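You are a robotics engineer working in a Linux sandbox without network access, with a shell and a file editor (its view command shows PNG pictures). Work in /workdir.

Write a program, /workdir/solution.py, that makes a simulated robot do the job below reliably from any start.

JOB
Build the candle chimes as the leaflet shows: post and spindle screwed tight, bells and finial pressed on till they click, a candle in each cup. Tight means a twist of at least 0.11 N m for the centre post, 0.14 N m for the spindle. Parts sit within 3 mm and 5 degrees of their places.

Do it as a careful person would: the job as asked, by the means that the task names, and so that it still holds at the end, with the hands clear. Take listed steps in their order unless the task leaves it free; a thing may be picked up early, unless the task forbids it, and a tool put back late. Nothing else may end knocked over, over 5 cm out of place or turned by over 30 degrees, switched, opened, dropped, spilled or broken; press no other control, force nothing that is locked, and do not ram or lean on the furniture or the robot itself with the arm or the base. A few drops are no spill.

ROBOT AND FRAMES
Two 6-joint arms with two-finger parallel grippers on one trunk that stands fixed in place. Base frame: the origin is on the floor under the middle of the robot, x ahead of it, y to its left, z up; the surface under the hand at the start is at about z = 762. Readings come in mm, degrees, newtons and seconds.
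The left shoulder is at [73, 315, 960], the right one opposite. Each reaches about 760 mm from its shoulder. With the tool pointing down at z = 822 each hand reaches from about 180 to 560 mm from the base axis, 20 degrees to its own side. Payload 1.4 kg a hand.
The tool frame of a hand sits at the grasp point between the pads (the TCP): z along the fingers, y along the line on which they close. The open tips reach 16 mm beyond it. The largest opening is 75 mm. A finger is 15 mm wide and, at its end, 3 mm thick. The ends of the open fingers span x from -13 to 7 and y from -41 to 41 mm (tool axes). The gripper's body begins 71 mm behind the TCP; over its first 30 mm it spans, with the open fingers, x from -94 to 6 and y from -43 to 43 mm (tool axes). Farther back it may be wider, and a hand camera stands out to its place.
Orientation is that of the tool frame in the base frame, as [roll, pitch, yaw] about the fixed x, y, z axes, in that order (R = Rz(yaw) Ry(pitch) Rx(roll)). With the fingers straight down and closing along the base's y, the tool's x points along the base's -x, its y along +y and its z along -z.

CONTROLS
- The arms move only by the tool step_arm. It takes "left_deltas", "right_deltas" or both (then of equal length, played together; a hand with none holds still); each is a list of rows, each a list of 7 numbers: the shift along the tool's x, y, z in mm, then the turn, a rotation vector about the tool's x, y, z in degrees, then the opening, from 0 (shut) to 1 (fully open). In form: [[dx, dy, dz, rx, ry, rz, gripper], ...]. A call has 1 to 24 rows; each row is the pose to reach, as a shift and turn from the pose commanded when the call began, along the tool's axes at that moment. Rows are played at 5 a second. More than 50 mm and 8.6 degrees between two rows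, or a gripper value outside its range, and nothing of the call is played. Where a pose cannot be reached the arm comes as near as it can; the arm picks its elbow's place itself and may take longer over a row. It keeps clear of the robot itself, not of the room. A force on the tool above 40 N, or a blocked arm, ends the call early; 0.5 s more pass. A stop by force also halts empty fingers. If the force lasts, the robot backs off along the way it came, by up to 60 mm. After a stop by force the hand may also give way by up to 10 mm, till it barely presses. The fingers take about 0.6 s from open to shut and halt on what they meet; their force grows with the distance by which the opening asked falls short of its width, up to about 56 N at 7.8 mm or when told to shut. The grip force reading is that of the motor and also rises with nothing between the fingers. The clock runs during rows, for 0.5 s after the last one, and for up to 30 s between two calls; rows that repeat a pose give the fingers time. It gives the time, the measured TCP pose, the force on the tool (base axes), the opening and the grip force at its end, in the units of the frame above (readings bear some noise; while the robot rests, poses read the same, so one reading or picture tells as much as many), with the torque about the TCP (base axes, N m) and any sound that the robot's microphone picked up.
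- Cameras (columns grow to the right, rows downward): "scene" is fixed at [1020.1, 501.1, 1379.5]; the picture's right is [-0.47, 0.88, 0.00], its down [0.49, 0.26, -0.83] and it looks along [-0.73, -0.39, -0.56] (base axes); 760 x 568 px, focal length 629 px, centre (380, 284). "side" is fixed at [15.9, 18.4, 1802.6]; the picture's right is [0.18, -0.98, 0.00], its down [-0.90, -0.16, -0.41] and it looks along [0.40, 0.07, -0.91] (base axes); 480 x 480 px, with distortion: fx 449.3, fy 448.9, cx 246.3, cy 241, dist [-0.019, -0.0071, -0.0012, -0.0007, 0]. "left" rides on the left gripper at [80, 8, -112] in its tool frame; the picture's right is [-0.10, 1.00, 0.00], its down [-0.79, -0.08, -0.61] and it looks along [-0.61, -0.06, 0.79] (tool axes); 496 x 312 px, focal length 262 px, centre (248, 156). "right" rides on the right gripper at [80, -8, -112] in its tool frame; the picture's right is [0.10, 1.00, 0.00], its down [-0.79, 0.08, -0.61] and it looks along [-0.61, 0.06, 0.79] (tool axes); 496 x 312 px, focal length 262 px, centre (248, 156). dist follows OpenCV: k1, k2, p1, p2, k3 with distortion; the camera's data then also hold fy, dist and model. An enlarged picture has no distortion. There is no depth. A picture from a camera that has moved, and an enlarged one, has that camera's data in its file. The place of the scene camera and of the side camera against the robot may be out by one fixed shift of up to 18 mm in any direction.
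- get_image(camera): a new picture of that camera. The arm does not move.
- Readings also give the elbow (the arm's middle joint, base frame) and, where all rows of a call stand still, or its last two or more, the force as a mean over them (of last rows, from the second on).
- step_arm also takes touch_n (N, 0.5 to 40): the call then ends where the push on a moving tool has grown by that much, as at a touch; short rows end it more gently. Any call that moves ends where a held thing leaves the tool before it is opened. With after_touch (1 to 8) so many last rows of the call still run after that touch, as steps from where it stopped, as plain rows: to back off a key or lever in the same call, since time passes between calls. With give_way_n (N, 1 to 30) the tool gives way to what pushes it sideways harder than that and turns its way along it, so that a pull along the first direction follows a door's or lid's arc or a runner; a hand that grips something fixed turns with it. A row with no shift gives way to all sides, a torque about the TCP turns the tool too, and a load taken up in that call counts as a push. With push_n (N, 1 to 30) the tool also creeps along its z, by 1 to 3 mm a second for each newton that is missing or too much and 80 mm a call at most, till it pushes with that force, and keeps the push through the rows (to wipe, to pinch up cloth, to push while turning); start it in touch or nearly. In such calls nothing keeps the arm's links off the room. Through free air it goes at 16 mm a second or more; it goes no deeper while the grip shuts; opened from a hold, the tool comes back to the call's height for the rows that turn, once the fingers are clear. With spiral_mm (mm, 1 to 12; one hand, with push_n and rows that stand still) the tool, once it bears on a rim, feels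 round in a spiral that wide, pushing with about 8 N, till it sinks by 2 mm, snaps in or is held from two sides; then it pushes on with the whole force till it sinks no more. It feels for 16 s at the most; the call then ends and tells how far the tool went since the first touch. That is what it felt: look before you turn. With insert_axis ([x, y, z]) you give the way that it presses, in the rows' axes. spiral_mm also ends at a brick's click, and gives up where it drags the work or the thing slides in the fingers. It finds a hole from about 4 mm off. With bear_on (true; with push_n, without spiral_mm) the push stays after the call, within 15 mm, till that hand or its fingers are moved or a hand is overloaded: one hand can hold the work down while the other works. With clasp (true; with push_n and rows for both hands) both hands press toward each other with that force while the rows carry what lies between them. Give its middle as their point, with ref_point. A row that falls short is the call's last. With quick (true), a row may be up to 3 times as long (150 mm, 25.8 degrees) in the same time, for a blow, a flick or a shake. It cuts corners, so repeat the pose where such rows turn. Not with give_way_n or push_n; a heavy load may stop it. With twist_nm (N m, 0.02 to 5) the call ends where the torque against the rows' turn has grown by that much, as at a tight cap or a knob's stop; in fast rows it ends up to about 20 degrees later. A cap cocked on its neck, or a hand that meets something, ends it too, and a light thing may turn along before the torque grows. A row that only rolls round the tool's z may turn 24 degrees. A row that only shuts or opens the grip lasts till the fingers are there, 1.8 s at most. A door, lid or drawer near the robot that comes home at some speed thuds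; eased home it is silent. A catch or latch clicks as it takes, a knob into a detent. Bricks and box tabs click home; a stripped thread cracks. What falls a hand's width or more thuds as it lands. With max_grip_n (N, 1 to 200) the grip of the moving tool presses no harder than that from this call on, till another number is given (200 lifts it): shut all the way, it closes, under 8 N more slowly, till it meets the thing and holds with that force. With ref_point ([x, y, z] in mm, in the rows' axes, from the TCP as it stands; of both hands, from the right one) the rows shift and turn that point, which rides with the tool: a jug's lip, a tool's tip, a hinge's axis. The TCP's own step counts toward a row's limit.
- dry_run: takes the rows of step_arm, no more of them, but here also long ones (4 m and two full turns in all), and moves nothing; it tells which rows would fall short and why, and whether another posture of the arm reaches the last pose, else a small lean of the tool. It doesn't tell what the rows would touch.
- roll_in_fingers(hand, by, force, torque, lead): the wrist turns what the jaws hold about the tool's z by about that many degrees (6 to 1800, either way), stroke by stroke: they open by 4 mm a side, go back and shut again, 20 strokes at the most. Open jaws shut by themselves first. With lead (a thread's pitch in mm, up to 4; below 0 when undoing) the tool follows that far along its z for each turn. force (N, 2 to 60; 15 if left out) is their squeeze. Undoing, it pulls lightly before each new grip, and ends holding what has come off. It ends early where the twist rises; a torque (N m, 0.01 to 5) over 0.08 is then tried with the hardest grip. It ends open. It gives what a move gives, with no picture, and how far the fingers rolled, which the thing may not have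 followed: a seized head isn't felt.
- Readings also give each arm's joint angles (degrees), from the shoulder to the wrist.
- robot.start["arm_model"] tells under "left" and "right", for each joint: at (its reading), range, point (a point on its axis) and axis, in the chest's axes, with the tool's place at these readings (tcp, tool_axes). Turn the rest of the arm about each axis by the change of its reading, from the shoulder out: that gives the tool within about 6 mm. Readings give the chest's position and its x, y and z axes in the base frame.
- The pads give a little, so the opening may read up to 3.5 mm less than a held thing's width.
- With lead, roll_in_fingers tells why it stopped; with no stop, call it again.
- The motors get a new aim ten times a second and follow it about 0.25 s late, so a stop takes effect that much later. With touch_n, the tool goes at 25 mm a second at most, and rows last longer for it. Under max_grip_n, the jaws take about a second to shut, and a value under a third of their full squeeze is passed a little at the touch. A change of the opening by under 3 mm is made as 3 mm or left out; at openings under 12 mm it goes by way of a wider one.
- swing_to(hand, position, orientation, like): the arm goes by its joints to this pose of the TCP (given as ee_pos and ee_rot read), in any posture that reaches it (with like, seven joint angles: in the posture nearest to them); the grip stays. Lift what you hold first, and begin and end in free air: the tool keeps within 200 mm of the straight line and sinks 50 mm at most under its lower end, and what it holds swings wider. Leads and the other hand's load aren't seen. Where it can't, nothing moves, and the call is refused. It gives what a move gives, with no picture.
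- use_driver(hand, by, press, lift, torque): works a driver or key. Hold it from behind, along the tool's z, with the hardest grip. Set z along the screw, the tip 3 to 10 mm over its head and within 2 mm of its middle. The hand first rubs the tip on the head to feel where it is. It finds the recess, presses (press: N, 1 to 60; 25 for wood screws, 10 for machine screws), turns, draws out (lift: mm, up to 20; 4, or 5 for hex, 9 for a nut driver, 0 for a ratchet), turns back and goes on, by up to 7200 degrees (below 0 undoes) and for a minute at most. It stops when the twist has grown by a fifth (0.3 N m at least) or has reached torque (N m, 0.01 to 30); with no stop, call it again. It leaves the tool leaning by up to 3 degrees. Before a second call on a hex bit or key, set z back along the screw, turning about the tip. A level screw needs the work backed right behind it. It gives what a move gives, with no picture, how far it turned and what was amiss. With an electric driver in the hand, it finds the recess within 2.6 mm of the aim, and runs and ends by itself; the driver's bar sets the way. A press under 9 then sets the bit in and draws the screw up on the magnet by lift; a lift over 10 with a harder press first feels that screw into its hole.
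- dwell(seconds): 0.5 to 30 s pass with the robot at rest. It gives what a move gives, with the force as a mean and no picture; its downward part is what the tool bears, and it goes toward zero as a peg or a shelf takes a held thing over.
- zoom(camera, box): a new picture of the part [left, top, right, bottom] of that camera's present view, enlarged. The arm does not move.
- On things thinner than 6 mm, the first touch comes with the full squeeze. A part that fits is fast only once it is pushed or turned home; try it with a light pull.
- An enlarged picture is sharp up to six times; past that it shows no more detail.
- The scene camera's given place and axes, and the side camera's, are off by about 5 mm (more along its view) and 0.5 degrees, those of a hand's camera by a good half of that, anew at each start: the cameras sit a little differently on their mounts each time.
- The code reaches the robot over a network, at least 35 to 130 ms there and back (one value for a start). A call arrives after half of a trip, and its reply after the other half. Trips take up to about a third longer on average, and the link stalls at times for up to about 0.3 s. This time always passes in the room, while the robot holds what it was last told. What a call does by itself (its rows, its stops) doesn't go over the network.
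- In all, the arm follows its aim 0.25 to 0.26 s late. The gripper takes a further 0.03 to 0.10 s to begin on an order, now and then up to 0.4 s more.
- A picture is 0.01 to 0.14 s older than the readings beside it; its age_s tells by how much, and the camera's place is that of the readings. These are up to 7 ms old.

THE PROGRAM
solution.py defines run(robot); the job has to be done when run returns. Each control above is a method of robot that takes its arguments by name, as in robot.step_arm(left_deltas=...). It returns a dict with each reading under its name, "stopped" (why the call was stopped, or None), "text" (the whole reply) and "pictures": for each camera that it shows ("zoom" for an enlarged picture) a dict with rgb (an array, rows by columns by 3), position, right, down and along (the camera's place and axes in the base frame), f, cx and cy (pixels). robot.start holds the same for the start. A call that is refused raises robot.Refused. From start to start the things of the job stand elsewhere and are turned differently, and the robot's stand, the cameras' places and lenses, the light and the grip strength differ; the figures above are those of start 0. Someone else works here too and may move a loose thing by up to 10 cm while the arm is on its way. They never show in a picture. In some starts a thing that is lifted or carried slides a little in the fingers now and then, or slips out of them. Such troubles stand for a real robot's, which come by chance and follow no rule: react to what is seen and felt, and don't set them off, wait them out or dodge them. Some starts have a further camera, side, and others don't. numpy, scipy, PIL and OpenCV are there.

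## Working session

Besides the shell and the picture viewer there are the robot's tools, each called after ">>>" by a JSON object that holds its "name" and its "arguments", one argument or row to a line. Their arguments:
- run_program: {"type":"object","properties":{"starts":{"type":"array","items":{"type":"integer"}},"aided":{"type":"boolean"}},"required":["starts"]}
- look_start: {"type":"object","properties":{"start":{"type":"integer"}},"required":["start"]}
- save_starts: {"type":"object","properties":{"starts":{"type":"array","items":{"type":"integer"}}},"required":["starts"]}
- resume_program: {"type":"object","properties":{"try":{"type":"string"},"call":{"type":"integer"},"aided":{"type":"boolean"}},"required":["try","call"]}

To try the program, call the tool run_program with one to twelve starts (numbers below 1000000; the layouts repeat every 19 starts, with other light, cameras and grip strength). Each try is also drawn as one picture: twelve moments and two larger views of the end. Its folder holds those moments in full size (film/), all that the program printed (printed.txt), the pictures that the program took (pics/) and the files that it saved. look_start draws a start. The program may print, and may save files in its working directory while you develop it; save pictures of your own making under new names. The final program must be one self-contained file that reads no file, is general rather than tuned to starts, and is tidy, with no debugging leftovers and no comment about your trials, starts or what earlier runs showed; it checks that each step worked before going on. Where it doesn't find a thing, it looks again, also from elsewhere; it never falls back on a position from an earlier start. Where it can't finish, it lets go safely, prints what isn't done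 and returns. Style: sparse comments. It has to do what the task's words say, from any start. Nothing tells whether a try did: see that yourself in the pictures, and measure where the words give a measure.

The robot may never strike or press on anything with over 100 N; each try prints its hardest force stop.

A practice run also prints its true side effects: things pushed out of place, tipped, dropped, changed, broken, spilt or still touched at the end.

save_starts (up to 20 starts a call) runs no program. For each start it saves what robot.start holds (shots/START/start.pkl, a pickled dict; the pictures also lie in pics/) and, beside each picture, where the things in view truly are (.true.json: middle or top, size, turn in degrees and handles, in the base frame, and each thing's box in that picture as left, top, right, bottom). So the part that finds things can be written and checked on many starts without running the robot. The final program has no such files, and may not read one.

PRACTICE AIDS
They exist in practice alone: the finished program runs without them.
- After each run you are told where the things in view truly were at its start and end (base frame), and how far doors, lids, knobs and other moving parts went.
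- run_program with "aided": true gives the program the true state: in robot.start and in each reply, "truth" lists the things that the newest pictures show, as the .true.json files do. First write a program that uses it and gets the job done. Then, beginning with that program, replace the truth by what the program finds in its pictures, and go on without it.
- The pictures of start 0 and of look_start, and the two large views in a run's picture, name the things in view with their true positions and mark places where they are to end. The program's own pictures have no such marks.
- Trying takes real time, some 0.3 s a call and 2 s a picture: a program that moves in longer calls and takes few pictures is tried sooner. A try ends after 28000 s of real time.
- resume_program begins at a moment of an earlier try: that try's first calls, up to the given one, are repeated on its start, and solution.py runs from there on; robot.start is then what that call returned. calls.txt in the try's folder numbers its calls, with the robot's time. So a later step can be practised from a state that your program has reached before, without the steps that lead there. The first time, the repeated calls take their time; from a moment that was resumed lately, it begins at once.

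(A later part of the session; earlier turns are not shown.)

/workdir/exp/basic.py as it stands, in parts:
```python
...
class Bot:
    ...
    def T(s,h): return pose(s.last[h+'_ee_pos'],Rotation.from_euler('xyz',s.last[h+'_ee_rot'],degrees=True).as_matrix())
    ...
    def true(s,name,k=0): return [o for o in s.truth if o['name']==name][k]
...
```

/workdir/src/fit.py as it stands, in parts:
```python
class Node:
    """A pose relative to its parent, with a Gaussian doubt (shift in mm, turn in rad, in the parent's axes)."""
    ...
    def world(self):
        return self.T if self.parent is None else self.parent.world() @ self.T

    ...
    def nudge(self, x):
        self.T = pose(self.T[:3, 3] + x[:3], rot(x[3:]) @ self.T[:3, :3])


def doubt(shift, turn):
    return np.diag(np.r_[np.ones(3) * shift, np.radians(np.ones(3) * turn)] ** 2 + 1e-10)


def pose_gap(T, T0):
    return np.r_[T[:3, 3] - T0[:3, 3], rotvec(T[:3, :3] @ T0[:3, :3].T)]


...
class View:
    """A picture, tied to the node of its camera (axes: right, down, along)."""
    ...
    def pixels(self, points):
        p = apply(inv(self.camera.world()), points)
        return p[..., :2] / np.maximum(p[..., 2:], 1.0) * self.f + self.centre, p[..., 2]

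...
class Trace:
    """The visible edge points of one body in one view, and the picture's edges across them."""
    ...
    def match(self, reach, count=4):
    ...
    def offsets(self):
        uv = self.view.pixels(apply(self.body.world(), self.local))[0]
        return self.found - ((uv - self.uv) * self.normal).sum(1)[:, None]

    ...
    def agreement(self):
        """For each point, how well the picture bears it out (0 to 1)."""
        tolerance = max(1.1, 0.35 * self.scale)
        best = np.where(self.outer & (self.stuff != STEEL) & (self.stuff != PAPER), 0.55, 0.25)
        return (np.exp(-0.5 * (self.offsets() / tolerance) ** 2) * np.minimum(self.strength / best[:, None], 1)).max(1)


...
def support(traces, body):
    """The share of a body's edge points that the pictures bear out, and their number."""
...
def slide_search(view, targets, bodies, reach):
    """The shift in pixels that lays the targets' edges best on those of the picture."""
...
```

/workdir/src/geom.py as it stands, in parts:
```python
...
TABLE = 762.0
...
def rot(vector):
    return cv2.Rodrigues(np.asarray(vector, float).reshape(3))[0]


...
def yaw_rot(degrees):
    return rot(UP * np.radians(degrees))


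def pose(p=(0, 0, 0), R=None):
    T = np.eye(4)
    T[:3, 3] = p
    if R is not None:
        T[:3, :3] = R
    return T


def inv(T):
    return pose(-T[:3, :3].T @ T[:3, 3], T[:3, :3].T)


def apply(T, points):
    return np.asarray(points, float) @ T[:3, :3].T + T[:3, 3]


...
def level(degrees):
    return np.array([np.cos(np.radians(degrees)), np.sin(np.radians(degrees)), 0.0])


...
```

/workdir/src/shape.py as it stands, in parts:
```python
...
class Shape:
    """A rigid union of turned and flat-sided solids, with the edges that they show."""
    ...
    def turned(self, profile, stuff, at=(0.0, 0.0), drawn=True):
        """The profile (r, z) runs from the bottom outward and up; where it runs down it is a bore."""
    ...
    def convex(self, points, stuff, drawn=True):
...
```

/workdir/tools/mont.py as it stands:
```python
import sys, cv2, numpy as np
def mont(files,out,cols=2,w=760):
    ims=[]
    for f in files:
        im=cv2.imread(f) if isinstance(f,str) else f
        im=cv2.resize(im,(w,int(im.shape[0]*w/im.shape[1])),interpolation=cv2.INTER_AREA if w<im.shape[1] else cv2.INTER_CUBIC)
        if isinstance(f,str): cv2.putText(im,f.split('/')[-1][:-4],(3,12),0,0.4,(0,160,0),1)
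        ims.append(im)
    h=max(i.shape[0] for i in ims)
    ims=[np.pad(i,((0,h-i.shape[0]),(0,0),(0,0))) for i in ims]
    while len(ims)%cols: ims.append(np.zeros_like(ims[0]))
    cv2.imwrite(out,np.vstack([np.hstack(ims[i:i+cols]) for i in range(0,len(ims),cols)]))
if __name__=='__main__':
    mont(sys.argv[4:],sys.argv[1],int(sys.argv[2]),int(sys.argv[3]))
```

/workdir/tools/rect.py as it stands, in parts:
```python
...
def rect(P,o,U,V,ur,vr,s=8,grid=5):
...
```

View /tmp/m.png

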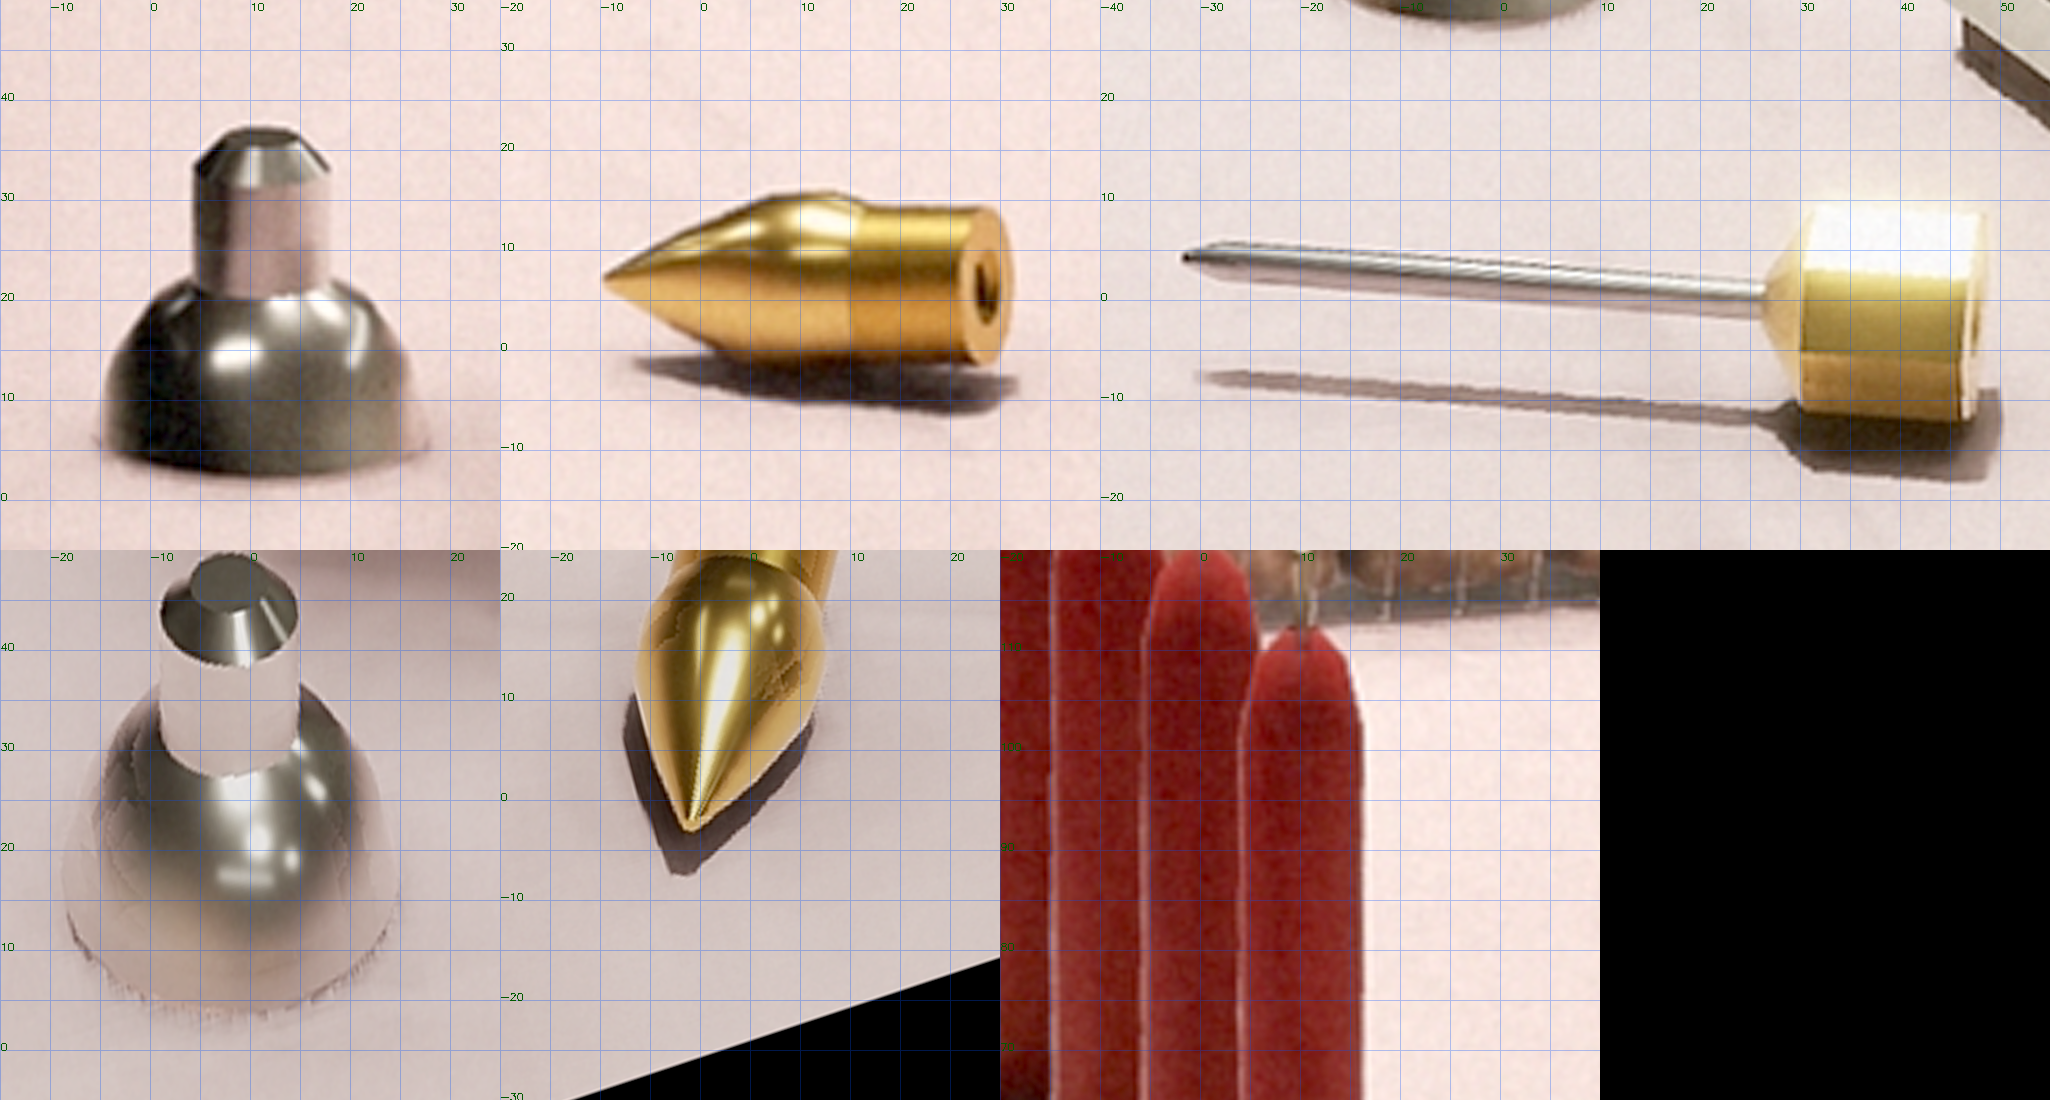

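```bash
cd /workdir; cat > tools/lib.py <<'E'
import pickle, json, sys, glob, os, time
for f in ('geom','shape','fit'): exec(open(f'/workdir/src/{f}.py').read())
sys.path.insert(0,'/workdir/tools')
from mont import mont
def load(f):
    j=json.load(open(f[:-4]+'.json')); j={k:(np.array(v) if isinstance(v,list) else v) for k,v in j.items()}
    j['rgb']=cv2.imread(f)[...,::-1].copy(); return j
def campose(P): return pose(P['position'],Rotation.from_matrix(np.c_[P['right'],P['down'],P['along']]).as_matrix())
def draw(view,traces,s=1):
    im=cv2.resize(view.rgb[...,::-1],None,fx=s,fy=s,interpolation=cv2.INTER_CUBIC).copy()
    for t in traces:
        if t.view is not view: continue
        uv=view.pixels(apply(t.body.world(),t.local))[0]; a=t.agreement() if hasattr(t,'found') else np.zeros(len(uv))
        for p,k,o in zip(uv,a,t.outer):
            c=((0,255,0) if o else (255,255,0)) if k>.4 else ((0,0,255) if o else (255,0,255))
            cv2.circle(im,tuple(np.round(((p+.5)*s-.5)*8).astype(int)),7,c,-1,cv2.LINE_AA,3)
    return im
E
cat > tools/calib.py <<'E'
exec(open('/workdir/tools/lib.py').read())
def octa(flat,z,n=8): return [[*(level(22.5+45*k)[:2]*flat/2/np.cos(np.pi/8)),z] for k in range(8)]
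def circ(r,z): return [[*(level(22.5+45*k)[:2]*r),z] for k in range(8)]
PAR={
'base':dict(R=78,z0=1.5,z1=6.5,zt=8.5,br0=18,br1=12,bz=22,sr=2.9,sz=34,cR=56,cr=10.4,cz=27.5,ci=8.8,cb=6.8,cd=2.2),
'post':dict(r0=12,z1=2,r2=8,z2=14,r3=6,z3=67,fl=20,z4=73,z5=95,r6=6,z6=101,r7=8,z7=114,sr=2.9,z8=137),
'arm':dict(L=66,w=7,t=3.5,hr=9,hz=11,hb=3.4,pR=58,pr=4.5,pz=15,qr=2.5,qz=26,x0=8,z0=0.01),
'wheel':dict(hr=8,h0=48,h1=77,pr=2.5,pz=88,vz=52,vR=64,vw=19,vr=57,ph=30,sR=37,br=4,a0=0.01,s0=0.01),
'spindle':dict(fl=22,z1=16,r2=2.5,z2=21,nr=2,z3=75,z4=80),
'finial':dict(r0=8,z1=13,r2=9.5,z2=18,r3=8.6,r4=6.5,r5=3.5,z5=41),
'bell':dict(r0=17,r1=15.6,r2=13.6,r3=10,z4=15,kr=7,z5=27,r6=4,z6=30),
'candle':dict(r=6.3,z1=84,r2=4.5,z2=91,z3=94),
'rack':dict(L=95,w=23.5,h=26),
}
def build(n,p):
    p=type('P',(),p); S=Shape()
    if n=='base':
        S.turned([(0,p.z0),(p.R,p.z0),(p.R,p.z1),(p.R-4,p.zt),(p.br0,p.zt+.01),(p.br1,p.bz),(p.sr,p.bz),(p.sr,p.sz-1),(2,p.sz),(0,p.sz)],BRASS)
        for k in range(4): S.turned([(12,p.zt),(p.cr,p.zt),(p.cr,p.cz),(p.ci,p.cz),(p.cb,p.cz-p.cd),(p.cb,p.zt)],BRASS,level(45+90*k)[:2]*p.cR)
    if n=='post':
        S.turned([(0,0),(p.r0,0),(p.r0,p.z1),(p.r2,p.z2),(p.r3,p.z2),(p.r3,p.z3+1)],BRASS)
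        S.convex(circ(p.r3+.4,p.z3)+octa(p.fl,p.z4)+octa(p.fl,p.z5)+circ(p.r6+.4,p.z6),BRASS)
        S.turned([(p.r6,p.z6),(p.r7,p.z7),(p.sr,p.z7),(p.sr,p.z8-1),(2,p.z8),(0,p.z8)],BRASS)
    if n=='arm':
        S.turned([(0,0),(p.hr,0),(p.hr,p.hz),(p.hb,p.hz),(p.hb,0)],BRASS)
        for s in(1,-1):
            S.box((s*p.x0,-p.w,p.z0),(s*p.L,p.w,p.t),BRASS)
            S.turned([(6,p.t),(p.pr,p.t),(p.pr,p.pz),(p.qr,p.pz),(p.qr,p.qz-2),(1.3,p.qz),(0,p.qz)],BRASS,(s*p.pR,0))
    if n=='wheel':
        S.turned([(0,p.h0),(p.hr,p.h0),(p.hr,p.h1),(p.pr,p.h1),(p.pr,p.pz-2),(1.3,p.pz),(0,p.pz)],BRASS)
        for k in range(10):
            o=[(7,1.5),(p.vr,p.vw),(p.vR-2,p.vw-1),(p.vR,p.vw-5)]
            pts=np.array([(x,s*y,z) for x,y in o for s in(1,-1) for z in(-.5,.5)])
            S.convex(pts@rot([np.radians(p.ph),0,0]).T@yaw_rot(36*k+p.a0).T+[0,0,p.vz],BRASS)
        for k in range(3): S.turned([(0,0),(2,0),(p.br,3),(p.br,5.5),(1,9),(1,p.vz-1)],BRASS,level(120*k+p.s0)[:2]*p.sR)
    if n=='spindle':
        S.convex(octa(p.fl,0)+octa(p.fl,p.z1),BRASS).turned([(p.fl/2-.5,p.z1),(p.r2,p.z2)],BRASS)
        S.turned([(p.nr,p.z2),(p.nr,p.z3),(.3,p.z4)],STEEL)
    if n=='finial':
        S.turned([(0,0),(p.r0,0),(p.r0,p.z1),(p.r2,p.z2),(p.r3,24),(p.r4,30),(p.r5,36),(.3,p.z5)],BRASS)
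    if n=='bell':
        S.turned([(0,0),(p.r0,0),(p.r1,4),(p.r2,9),(p.r3,13),(p.kr,p.z4),(p.kr,p.z5),(p.r6,p.z6),(0,p.z6)],STEEL)
    if n=='candle':
        S.turned([(0,0),(p.r,0),(p.r,p.z1),(p.r2,p.z2),(1.5,p.z3),(0,p.z3)],WAX)
    if n=='rack': S.box((-p.L,-p.w,0),(p.L,p.w,p.h),WOOD)
    return S
NAMES={'chime base':'base','centre post':'post','bell arm':'arm','vane wheel':'wheel','spindle':'spindle','flame finial':'finial','bell':'bell','chime candle':'candle','candle rack':'rack'}
def lying(n,c,yaw):
    tilt,h,mid={'spindle':(90,11,40),'finial':(85,8,20.5)}[n]
    if n=='finial': tilt=95
    R=yaw_rot(yaw)@rot([0,np.radians(tilt),0])
    return pose(np.array([c[0],c[1],TABLE+(11 if n=='spindle' else 9.2)])-R[:,2]*mid,R)
def truth(s):
    t={}
    for f in glob.glob(f'/workdir/shots/{s}/pics/*.true.json'):
        for o in json.load(open(f))['things']: t[(o['name'],tuple(o['centre']))]=o
    return list(t.values())
if os.path.exists('/workdir/par.json'): PAR.update(json.load(open('/workdir/par.json')))
SH={n:build(n,PAR[n]) for n in PAR}
def scene(s):
    B=[]
    for o in truth(s):
        n=NAMES.get(o['name'])
        if n is None: continue
        if n in('spindle','finial'): T=lying(n,o['centre'],0); cov=doubt([2,2,1],[3,3,10])
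        else: T=pose([*o['centre'][:2],o['foot_top_z'][0]],yaw_rot(o['yaw'])); cov=doubt([.4,.4,.05] if n!='wheel' else [1.5,1.5,.05],[.05,.05,.4])
        b=Node(T,cov,None,SH[n],n); b.o=o; B.append(b)
    return B
E
cat > /tmp/c1.py <<'E'
exec(open('/workdir/tools/calib.py').read())
ALL=[]
for s in (4,10,17,12):
    B=scene(s); d=f'/workdir/runs/003_start{s}/pics/'
    L=[l.split() for l in open(d+'../printed.txt') if l.split()[1:2] in(['scene'],['side'])]
    for cam in('scene','side'):
        items=[(int(l[0])-1,NAMES[' '.join(l[2:-1])]) for l in L if l[1]==cam]
        Ps=[load(d+f'{i:03d}_zoom.png') for i,_ in items]
        C=Node(campose(Ps[0]),doubt(12,.6)); V=[View(P,C) for P in Ps]
        if s==12: continue
        tg=[b for b in B if b.name in('base','post','candle','arm')]
        v=V[0]; sh,sc=slide_search(v,[B[[b.name for b in B].index('base')]],B,130)
        T0=C.T.copy(); C.nudge(np.r_[-C.T[:3,:2]@sh*np.linalg.norm(C.T[:3,3]-[400,0,770])/v.f,0,0,0])
        tr,_=fit(V,tg,[C],B,reach=5,priors=[T0])
        for v,(i,n) in zip(V,items):
            if n in('spindle','finial') and cam=='scene':
                b=[b for b in B if b.name==n][0]; best=[]
                for y in range(0,360,6):
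                    b.T=lying(n,b.o['centre'],y); best.append((slide_search(v,[b],B,8)[1],y))
                b.T=lying(n,b.o['centre'],max(best)[1]); print(s,n,max(best),b.o['yaw'])
        tr,_=fit(V,B,[C]+B,B,reach=3,priors=[T0]+[b.T.copy() for b in B])
        print(s,cam,np.round(pose_gap(C.T,T0)*[1,1,1,57,57,57],1),[(b.name,round(support(tr,b)[0],2)) for b in B])
        ALL.append((s,cam,C,T0,V,B,[n for _,n in items]))
        mont([draw(v,tr) for v in V],f'/tmp/f{s}{cam}.png',3,640)
import dill
E
sed -i '$d' /tmp/c1.py; echo "pickle.dump([(s,cam,C.T,T0,[(b.name,b.T,b.cov) for b in B],ns) for s,cam,C,T0,V,B,ns in ALL],open('/tmp/cal.pkl','wb'))" >> /tmp/c1.py; time python3 /tmp/c1.py
```

```text
4 spindle (0.42086647872729277, 150) 125.0
4 finial (0.8333697554965814, 54) 54.0
4 scene [-5.2  0.3 -7.7 -0.   0.2  0.2] [('base', 0.74), ('candle', 0.93), ('candle', 0.93), ('candle', 0.92), ('candle', 0.91), ('arm', 0.75), ('wheel', 0.27), ('post', 0.8), ('spindle', 0.92), ('bell', 0.69), ('bell', 0.68), ('finial', 0.79), ('rack', 0.82)]
4 side [-1.4  7.5 13.2 -1.1  0.3  0.3] [('base', 0.51), ('candle', 0.95), ('candle', 0.84), ('candle', 0.69), ('candle', 0.89), ('arm', 0.56), ('wheel', 0.12), ('post', 0.73), ('spindle', 0.49), ('bell', 0.22), ('bell', 0.24), ('finial', 0.92), ('rack', 0.11)]
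10 spindle (0.4225220399864837, 324) -73.0
10 finial (0.6320361836555124, 138) 141.0
10 scene [-10.1  -1.1  -2.5  -0.3  -0.3  -0.1] [('base', 0.67), ('candle', 0.63), ('candle', 0.66), ('candle', 0.75), ('candle', 0.69), ('arm', 0.73), ('wheel', 0.17), ('post', 0.73), ('spindle', 0.66), ('bell', 0.67), ('bell', 0.59), ('finial', 0.87), ('rack', 0.84)]
10 side [-11.1  -9.5  -5.9   0.1  -0.1   0.1] [('base', 0.72), ('candle', 0.79), ('candle', 0.58), ('candle', 0.54), ('candle', 0.88), ('arm', 0.76), ('wheel', 0.23), ('post', 0.74), ('spindle', 0.67), ('bell', 0.69), ('bell', 0.69), ('finial', 0.77), ('rack', 0.68)]
17 spindle (0.4223532486171462, 150) 125.0
17 finial (0.49611375171770444, 186) -171.0
17 scene [ 7.7 16.1 12.4 -0.1  1.  -0.2] [('base', 0.59), ('candle', 0.85), ('candle', 0.83), ('candle', 0.77), ('candle', 0.78), ('arm', 0.71), ('wheel', 0.1), ('post', 0.72), ('spindle', 0.84), ('bell', 0.78), ('bell', 0.71), ('finial', 0.9), ('rack', 0.59)]
17 side [-5.3 11.4 -4.2  0.2 -0.1  0.3] [('base', 0.59), ('candle', 0.89), ('candle', 0.9), ('candle', 0.9), ('candle', 0.91), ('arm', 0.8), ('wheel', 0.21), ('post', 0.81), ('spindle', 0.84), ('bell', 0.33), ('bell', 0.55), ('finial', 0.85), ('rack', 0.7)]
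real	0m22.713s
user	0m24.775s
sys	0m0.940s
```

View /tmp/f4scene.png

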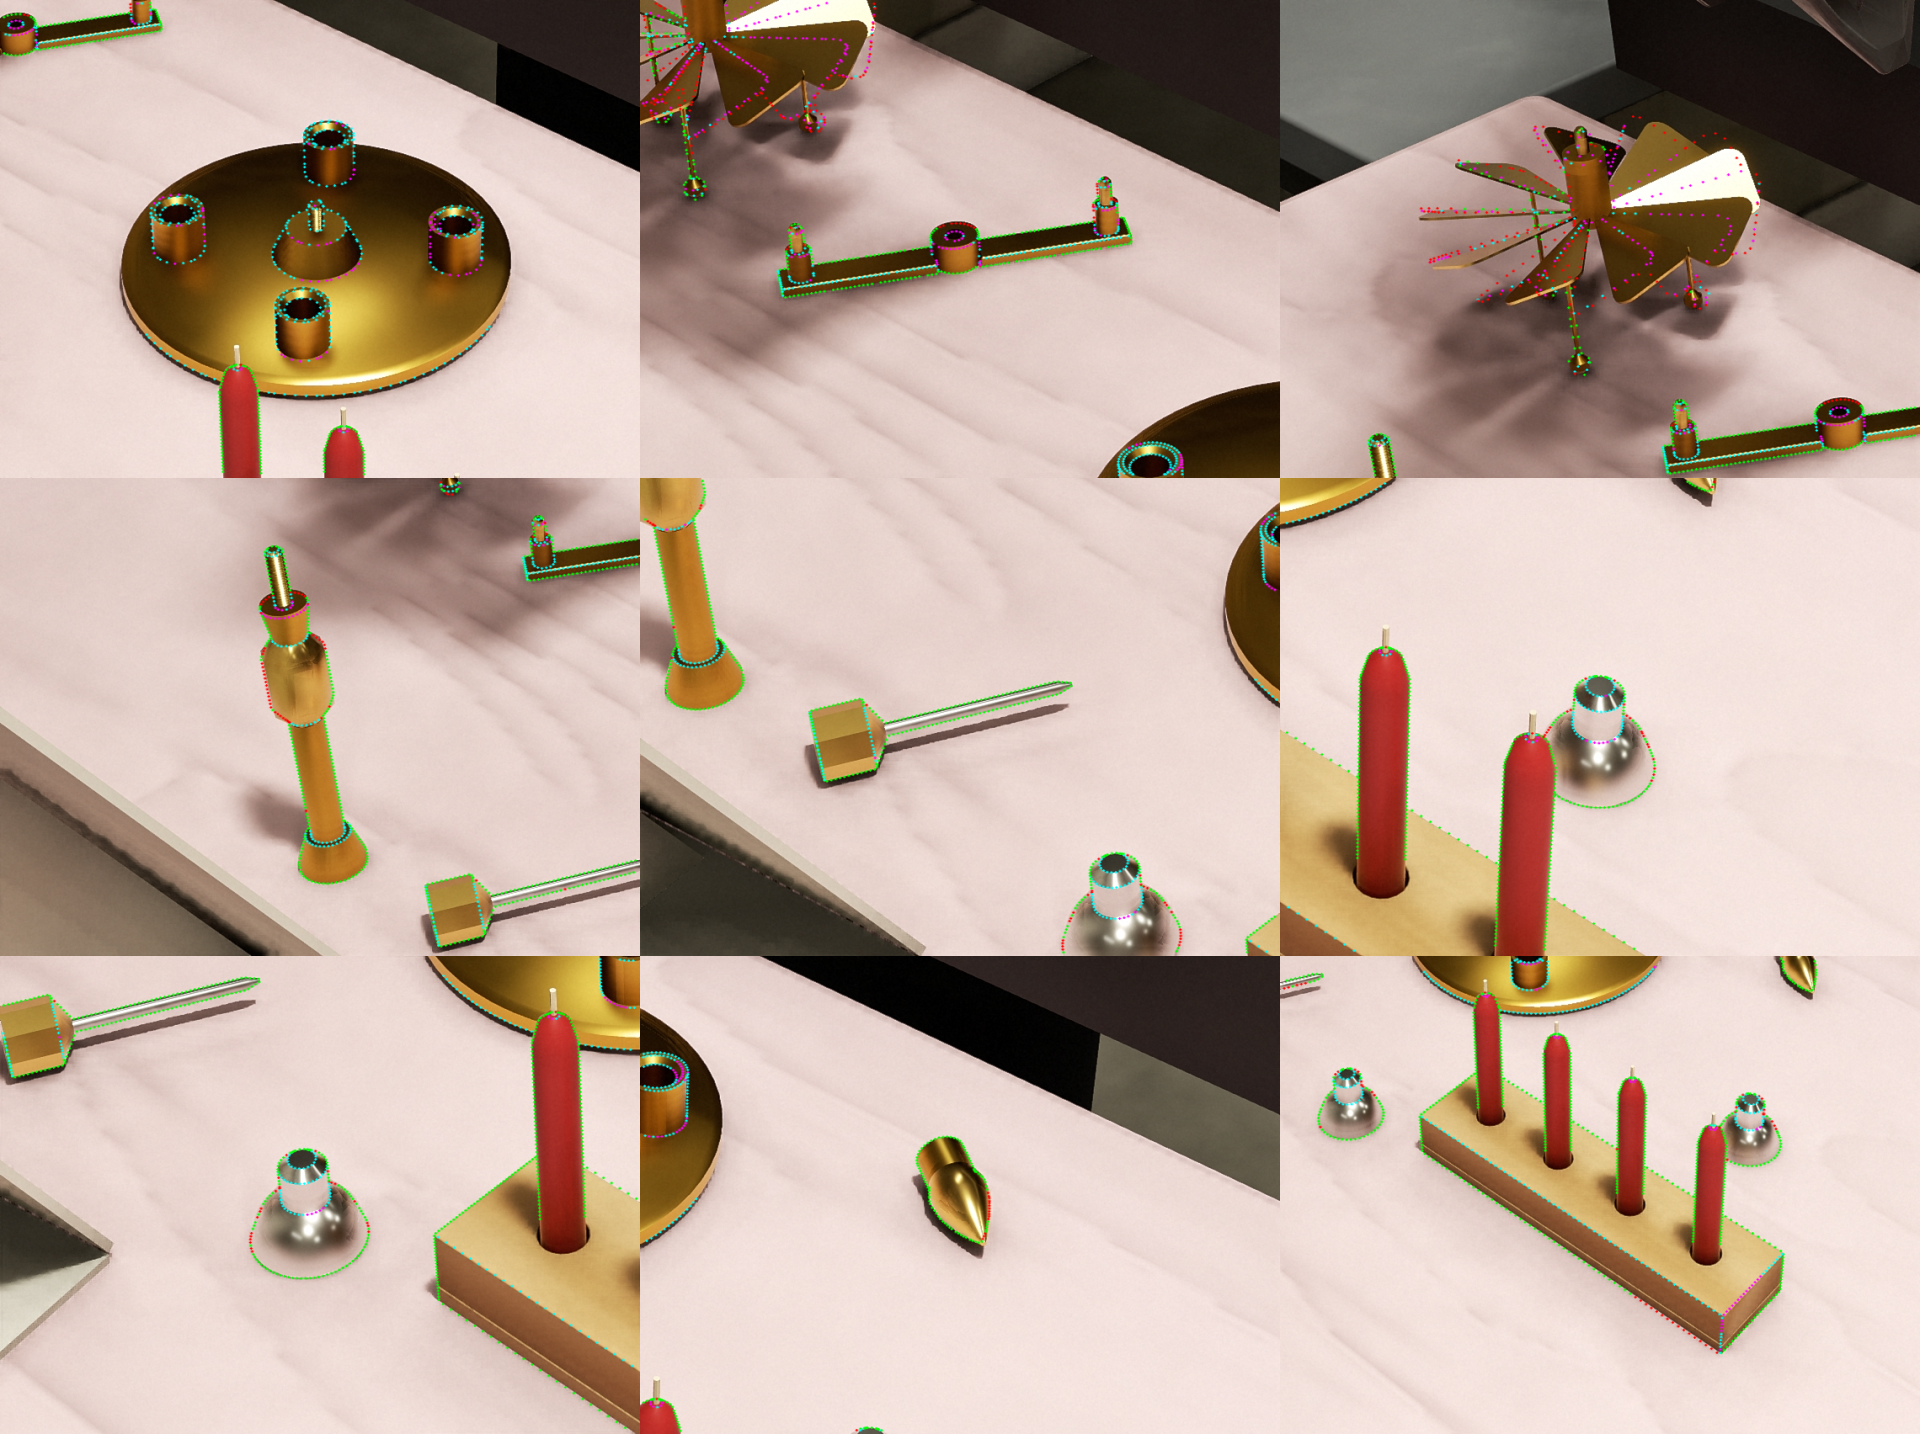

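```bash
cd /workdir; sed -i 's/(p.br0,p.zt+.01)/(p.br0,p.zt)/' tools/calib.py; cat > /tmp/c2.py <<'E'
exec(open('/workdir/tools/calib.py').read())
names=sys.argv[1:]
D=[]
for s,cam,T,T0,bs,ns in pickle.load(open('/tmp/cal.pkl','rb')):
    if (s,cam)==(4,'side'): continue
    d=f'/workdir/runs/003_start{s}/pics/'
    L=[l.split() for l in open(d+'../printed.txt') if l.split()[1:2]==[cam]]
    C=Node(T,doubt(12,.6)); V=[View(load(d+f'{int(l[0])-1:03d}_zoom.png'),C) for l in L]
    B=[Node(T,cov,None,SH[n],n) for n,T,cov in bs]
    tb=scene(s)
    for b,t in zip(B,tb):
        if b.name=='wheel': b.T=t.T
    D.append((V,B,ns))
def score(n,p,sig):
    S=build(n,p); tot=0;cnt=0
    for V,B,ns in D:
        for b in B:
            if b.name==n: b.shape=S
        for v,m in zip(V,ns):
            if m==n or (n=='candle' and m=='rack'):
                for b in B:
                    if b.name!=n: continue
                    t=Trace(v,b,B,spacing=4,most=500)
                    if len(t.uv)<20: continue
                    t.match(int(3*sig*t.scale)+3)
                    tot+=(np.exp(-.5*(t.offsets()/(sig*t.scale))**2)*t.strength).max(1).sum(); cnt+=len(t.uv)
    return tot/cnt
out={}
for n in names:
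    p=dict(PAR[n])
    if n=='wheel':
        print([(a,round(score(n,{**p,'a0':a},1),3)) for a in range(0,36,4)])
        p['a0']=max(range(0,36,3),key=lambda a:score(n,{**p,'a0':a},1))
    for st,sig in ((2,1),(1,.7),(.5,.4),(.25,.25)) if n=='wheel' else ((.8,.6),(.4,.35),(.2,.25)):
        for V,B,ns in D:
            S=build(n,p)
            for b in B:
                if b.name==n:
                    b.shape=S; b.cov=b.cov+doubt([1,1,0],[0,0,1])
                    fit([v for v,m in zip(V,ns) if m==n or (n=='candle' and m=='rack')],[b],[b],B,reach=2)
        best=score(n,p,sig)
        for k in p:
            for d in (st,-st):
                moved=False
                for _ in range(4):
                    try: s_=score(n,{**p,k:p[k]+d},sig)
                    except Exception as e: break
                    if s_>best+2e-4: best=s_; p[k]+=d; moved=True
                    else: break
                if moved: break
        print(n,round(best,3),{k:round(v,2) for k,v in p.items()},flush=True)
    out[n]=p
json.dump(out,open(f'/tmp/par_{names[0]}.json','w'))
E
export OMP_NUM_THREADS=1 OPENBLAS_NUM_THREADS=1; (python3 /tmp/c2.py wheel bell candle > /tmp/o1 2>&1 &  python3 /tmp/c2.py base post arm spindle finial > /tmp/o2 2>&1; wait); cat /tmp/o1 /tmp/o2
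```

```text
[(0, np.float64(0.207)), (4, np.float64(0.19)), (8, np.float64(0.184)), (12, np.float64(0.163)), (16, np.float64(0.144)), (20, np.float64(0.143)), (24, np.float64(0.142)), (28, np.float64(0.168)), (32, np.float64(0.195))]
wheel 0.249 {'hr': 8, 'h0': 50, 'h1': 77, 'pr': 2.5, 'pz': 88, 'vz': 52, 'vR': 66, 'vw': 19, 'vr': 59, 'ph': 26, 'sR': 37, 'br': 4, 'a0': 0, 's0': 0.01}
wheel 0.222 {'hr': 9, 'h0': 50, 'h1': 77, 'pr': 4.5, 'pz': 88, 'vz': 52, 'vR': 66, 'vw': 19, 'vr': 59, 'ph': 26, 'sR': 37, 'br': 4, 'a0': 0, 's0': 0.01}
wheel 0.168 {'hr': 10.0, 'h0': 50, 'h1': 77.5, 'pr': 4.5, 'pz': 88, 'vz': 52, 'vR': 66, 'vw': 19, 'vr': 59, 'ph': 26, 'sR': 37, 'br': 4, 'a0': 0, 's0': 0.01}
wheel 0.121 {'hr': 10.0, 'h0': 50, 'h1': 77.25, 'pr': 4.5, 'pz': 88, 'vz': 52, 'vR': 66, 'vw': 19.25, 'vr': 59, 'ph': 26, 'sR': 37, 'br': 4, 'a0': 0, 's0': 0.01}
bell 0.332 {'r0': 17, 'r1': 15.6, 'r2': 13.6, 'r3': 10.8, 'z4': 15.8, 'kr': 7, 'z5': 27, 'r6': 4, 'z6': 30}
bell 0.298 {'r0': 16.6, 'r1': 16.0, 'r2': 13.6, 'r3': 11.2, 'z4': 15.8, 'kr': 7, 'z5': 27, 'r6': 4, 'z6': 30}
bell 0.276 {'r0': 16.6, 'r1': 16.2, 'r2': 13.6, 'r3': 11.2, 'z4': 15.8, 'kr': 7, 'z5': 27, 'r6': 4, 'z6': 30}
candle 0.723 {'r': 6.3, 'z1': 84, 'r2': 4.5, 'z2': 91, 'z3': 94}
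candle 0.676 {'r': 6.3, 'z1': 84, 'r2': 4.5, 'z2': 91, 'z3': 94.4}
candle 0.735 {'r': 6.1, 'z1': 84, 'r2': 4.5, 'z2': 91, 'z3': 94.4}
base 0.488 {'R': 78, 'z0': 1.5, 'z1': 7.3, 'zt': 9.3, 'br0': 18, 'br1': 12, 'bz': 21.2, 'sr': 2.9, 'sz': 33.2, 'cR': 55.2, 'cr': 10.4, 'cz': 27.5, 'ci': 8.8, 'cb': 8.4, 'cd': 2.2}
base 0.44 {'R': 78, 'z0': 1.5, 'z1': 7.3, 'zt': 9.3, 'br0': 18, 'br1': 12, 'bz': 21.2, 'sr': 2.9, 'sz': 33.2, 'cR': 55.2, 'cr': 10.4, 'cz': 27.5, 'ci': 8.8, 'cb': 8.4, 'cd': 2.6}
base 0.391 {'R': 78, 'z0': 1.5, 'z1': 7.3, 'zt': 9.3, 'br0': 18, 'br1': 12, 'bz': 21.4, 'sr': 2.9, 'sz': 33.2, 'cR': 55.4, 'cr': 10.4, 'cz': 27.5, 'ci': 8.6, 'cb': 8.4, 'cd': 2.6}
post 0.612 {'r0': 12, 'z1': 2, 'r2': 8, 'z2': 14, 'r3': 6, 'z3': 66.2, 'fl': 19.2, 'z4': 71.4, 'z5': 95, 'r6': 6, 'z6': 101, 'r7': 8, 'z7': 115.6, 'sr': 2.9, 'z8': 137}
post 0.554 {'r0': 12, 'z1': 2.8, 'r2': 8, 'z2': 14, 'r3': 6, 'z3': 67.4, 'fl': 19.2, 'z4': 71.4, 'z5': 95, 'r6': 6, 'z6': 101.4, 'r7': 8, 'z7': 115.2, 'sr': 2.9, 'z8': 137}
post 0.509 {'r0': 12, 'z1': 3.0, 'r2': 8, 'z2': 14, 'r3': 5.8, 'z3': 67.4, 'fl': 19.2, 'z4': 71.4, 'z5': 95, 'r6': 6, 'z6': 101.2, 'r7': 8, 'z7': 115.2, 'sr': 2.9, 'z8': 137}
arm 0.565 {'L': 66, 'w': 7, 't': 3.5, 'hr': 9, 'hz': 11.8, 'hb': 3.4, 'pR': 58, 'pr': 4.5, 'pz': 15.8, 'qr': 2.5, 'qz': 26, 'x0': 8, 'z0': 0.01}
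arm 0.494 {'L': 66, 'w': 6.6, 't': 3.5, 'hr': 9, 'hz': 11.8, 'hb': 3.4, 'pR': 58, 'pr': 4.5, 'pz': 15.8, 'qr': 2.5, 'qz': 26.4, 'x0': 8.4, 'z0': 0.01}
arm 0.498 {'L': 66, 'w': 6.6, 't': 3.7, 'hr': 9, 'hz': 11.8, 'hb': 3.4, 'pR': 58.2, 'pr': 4.3, 'pz': 16.0, 'qr': 2.3, 'qz': 26.4, 'x0': 8.4, 'z0': 0.01}
spindle 0.52 {'fl': 21.2, 'z1': 16, 'r2': 2.5, 'z2': 21, 'nr': 2, 'z3': 75.8, 'z4': 79.2}
spindle 0.496 {'fl': 20.8, 'z1': 16, 'r2': 2.5, 'z2': 21, 'nr': 2, 'z3': 75.8, 'z4': 80.0}
spindle 0.479 {'fl': 20.8, 'z1': 16, 'r2': 2.5, 'z2': 21, 'nr': 2, 'z3': 75.8, 'z4': 80.0}
finial 0.758 {'r0': 8, 'z1': 12.2, 'r2': 9.5, 'z2': 18, 'r3': 8.6, 'r4': 6.5, 'r5': 3.5, 'z5': 41.8}
finial 0.713 {'r0': 8, 'z1': 12.2, 'r2': 9.5, 'z2': 18, 'r3': 8.6, 'r4': 6.5, 'r5': 3.5, 'z5': 41.8}
finial 0.678 {'r0': 8, 'z1': 12.2, 'r2': 9.5, 'z2': 18.2, 'r3': 8.6, 'r4': 6.3, 'r5': 3.5, 'z5': 41.8}
```

```bash
cd /workdir; python3 - <<'E'
exec(open('/workdir/tools/calib.py').read())
from rect import rect
ims=[]
for s,cam,T,T0,bs,ns in pickle.load(open('/tmp/cal.pkl','rb')):
    if (s,cam) not in((17,'side'),(10,'scene')): continue
    d=f'/workdir/runs/003_start{s}/pics/'
    L=[l.split() for l in open(d+'../printed.txt') if l.split()[1:2]==[cam]]
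    P=load(d+f'{int(L[2][0])-1:03d}_zoom.png'); P.update(position=T[:3,3],right=T[:3,0],down=T[:3,1],along=T[:3,2])
    W=[b for b in scene(s) if b.name=='wheel'][0].T
    print(apply(inv(W),T[:3,3]))
    ims.append(rect(P,W[:3,3]+[0,0,52],W[:3,0],W[:3,1],(-80,80),(-80,80),6))
cv2.imwrite('/tmp/m.png',np.hstack(ims))
E
```

```text
[358.12747042 406.43922702 687.66387205]
[-571.29225747  423.09859656 1328.05270189]
```

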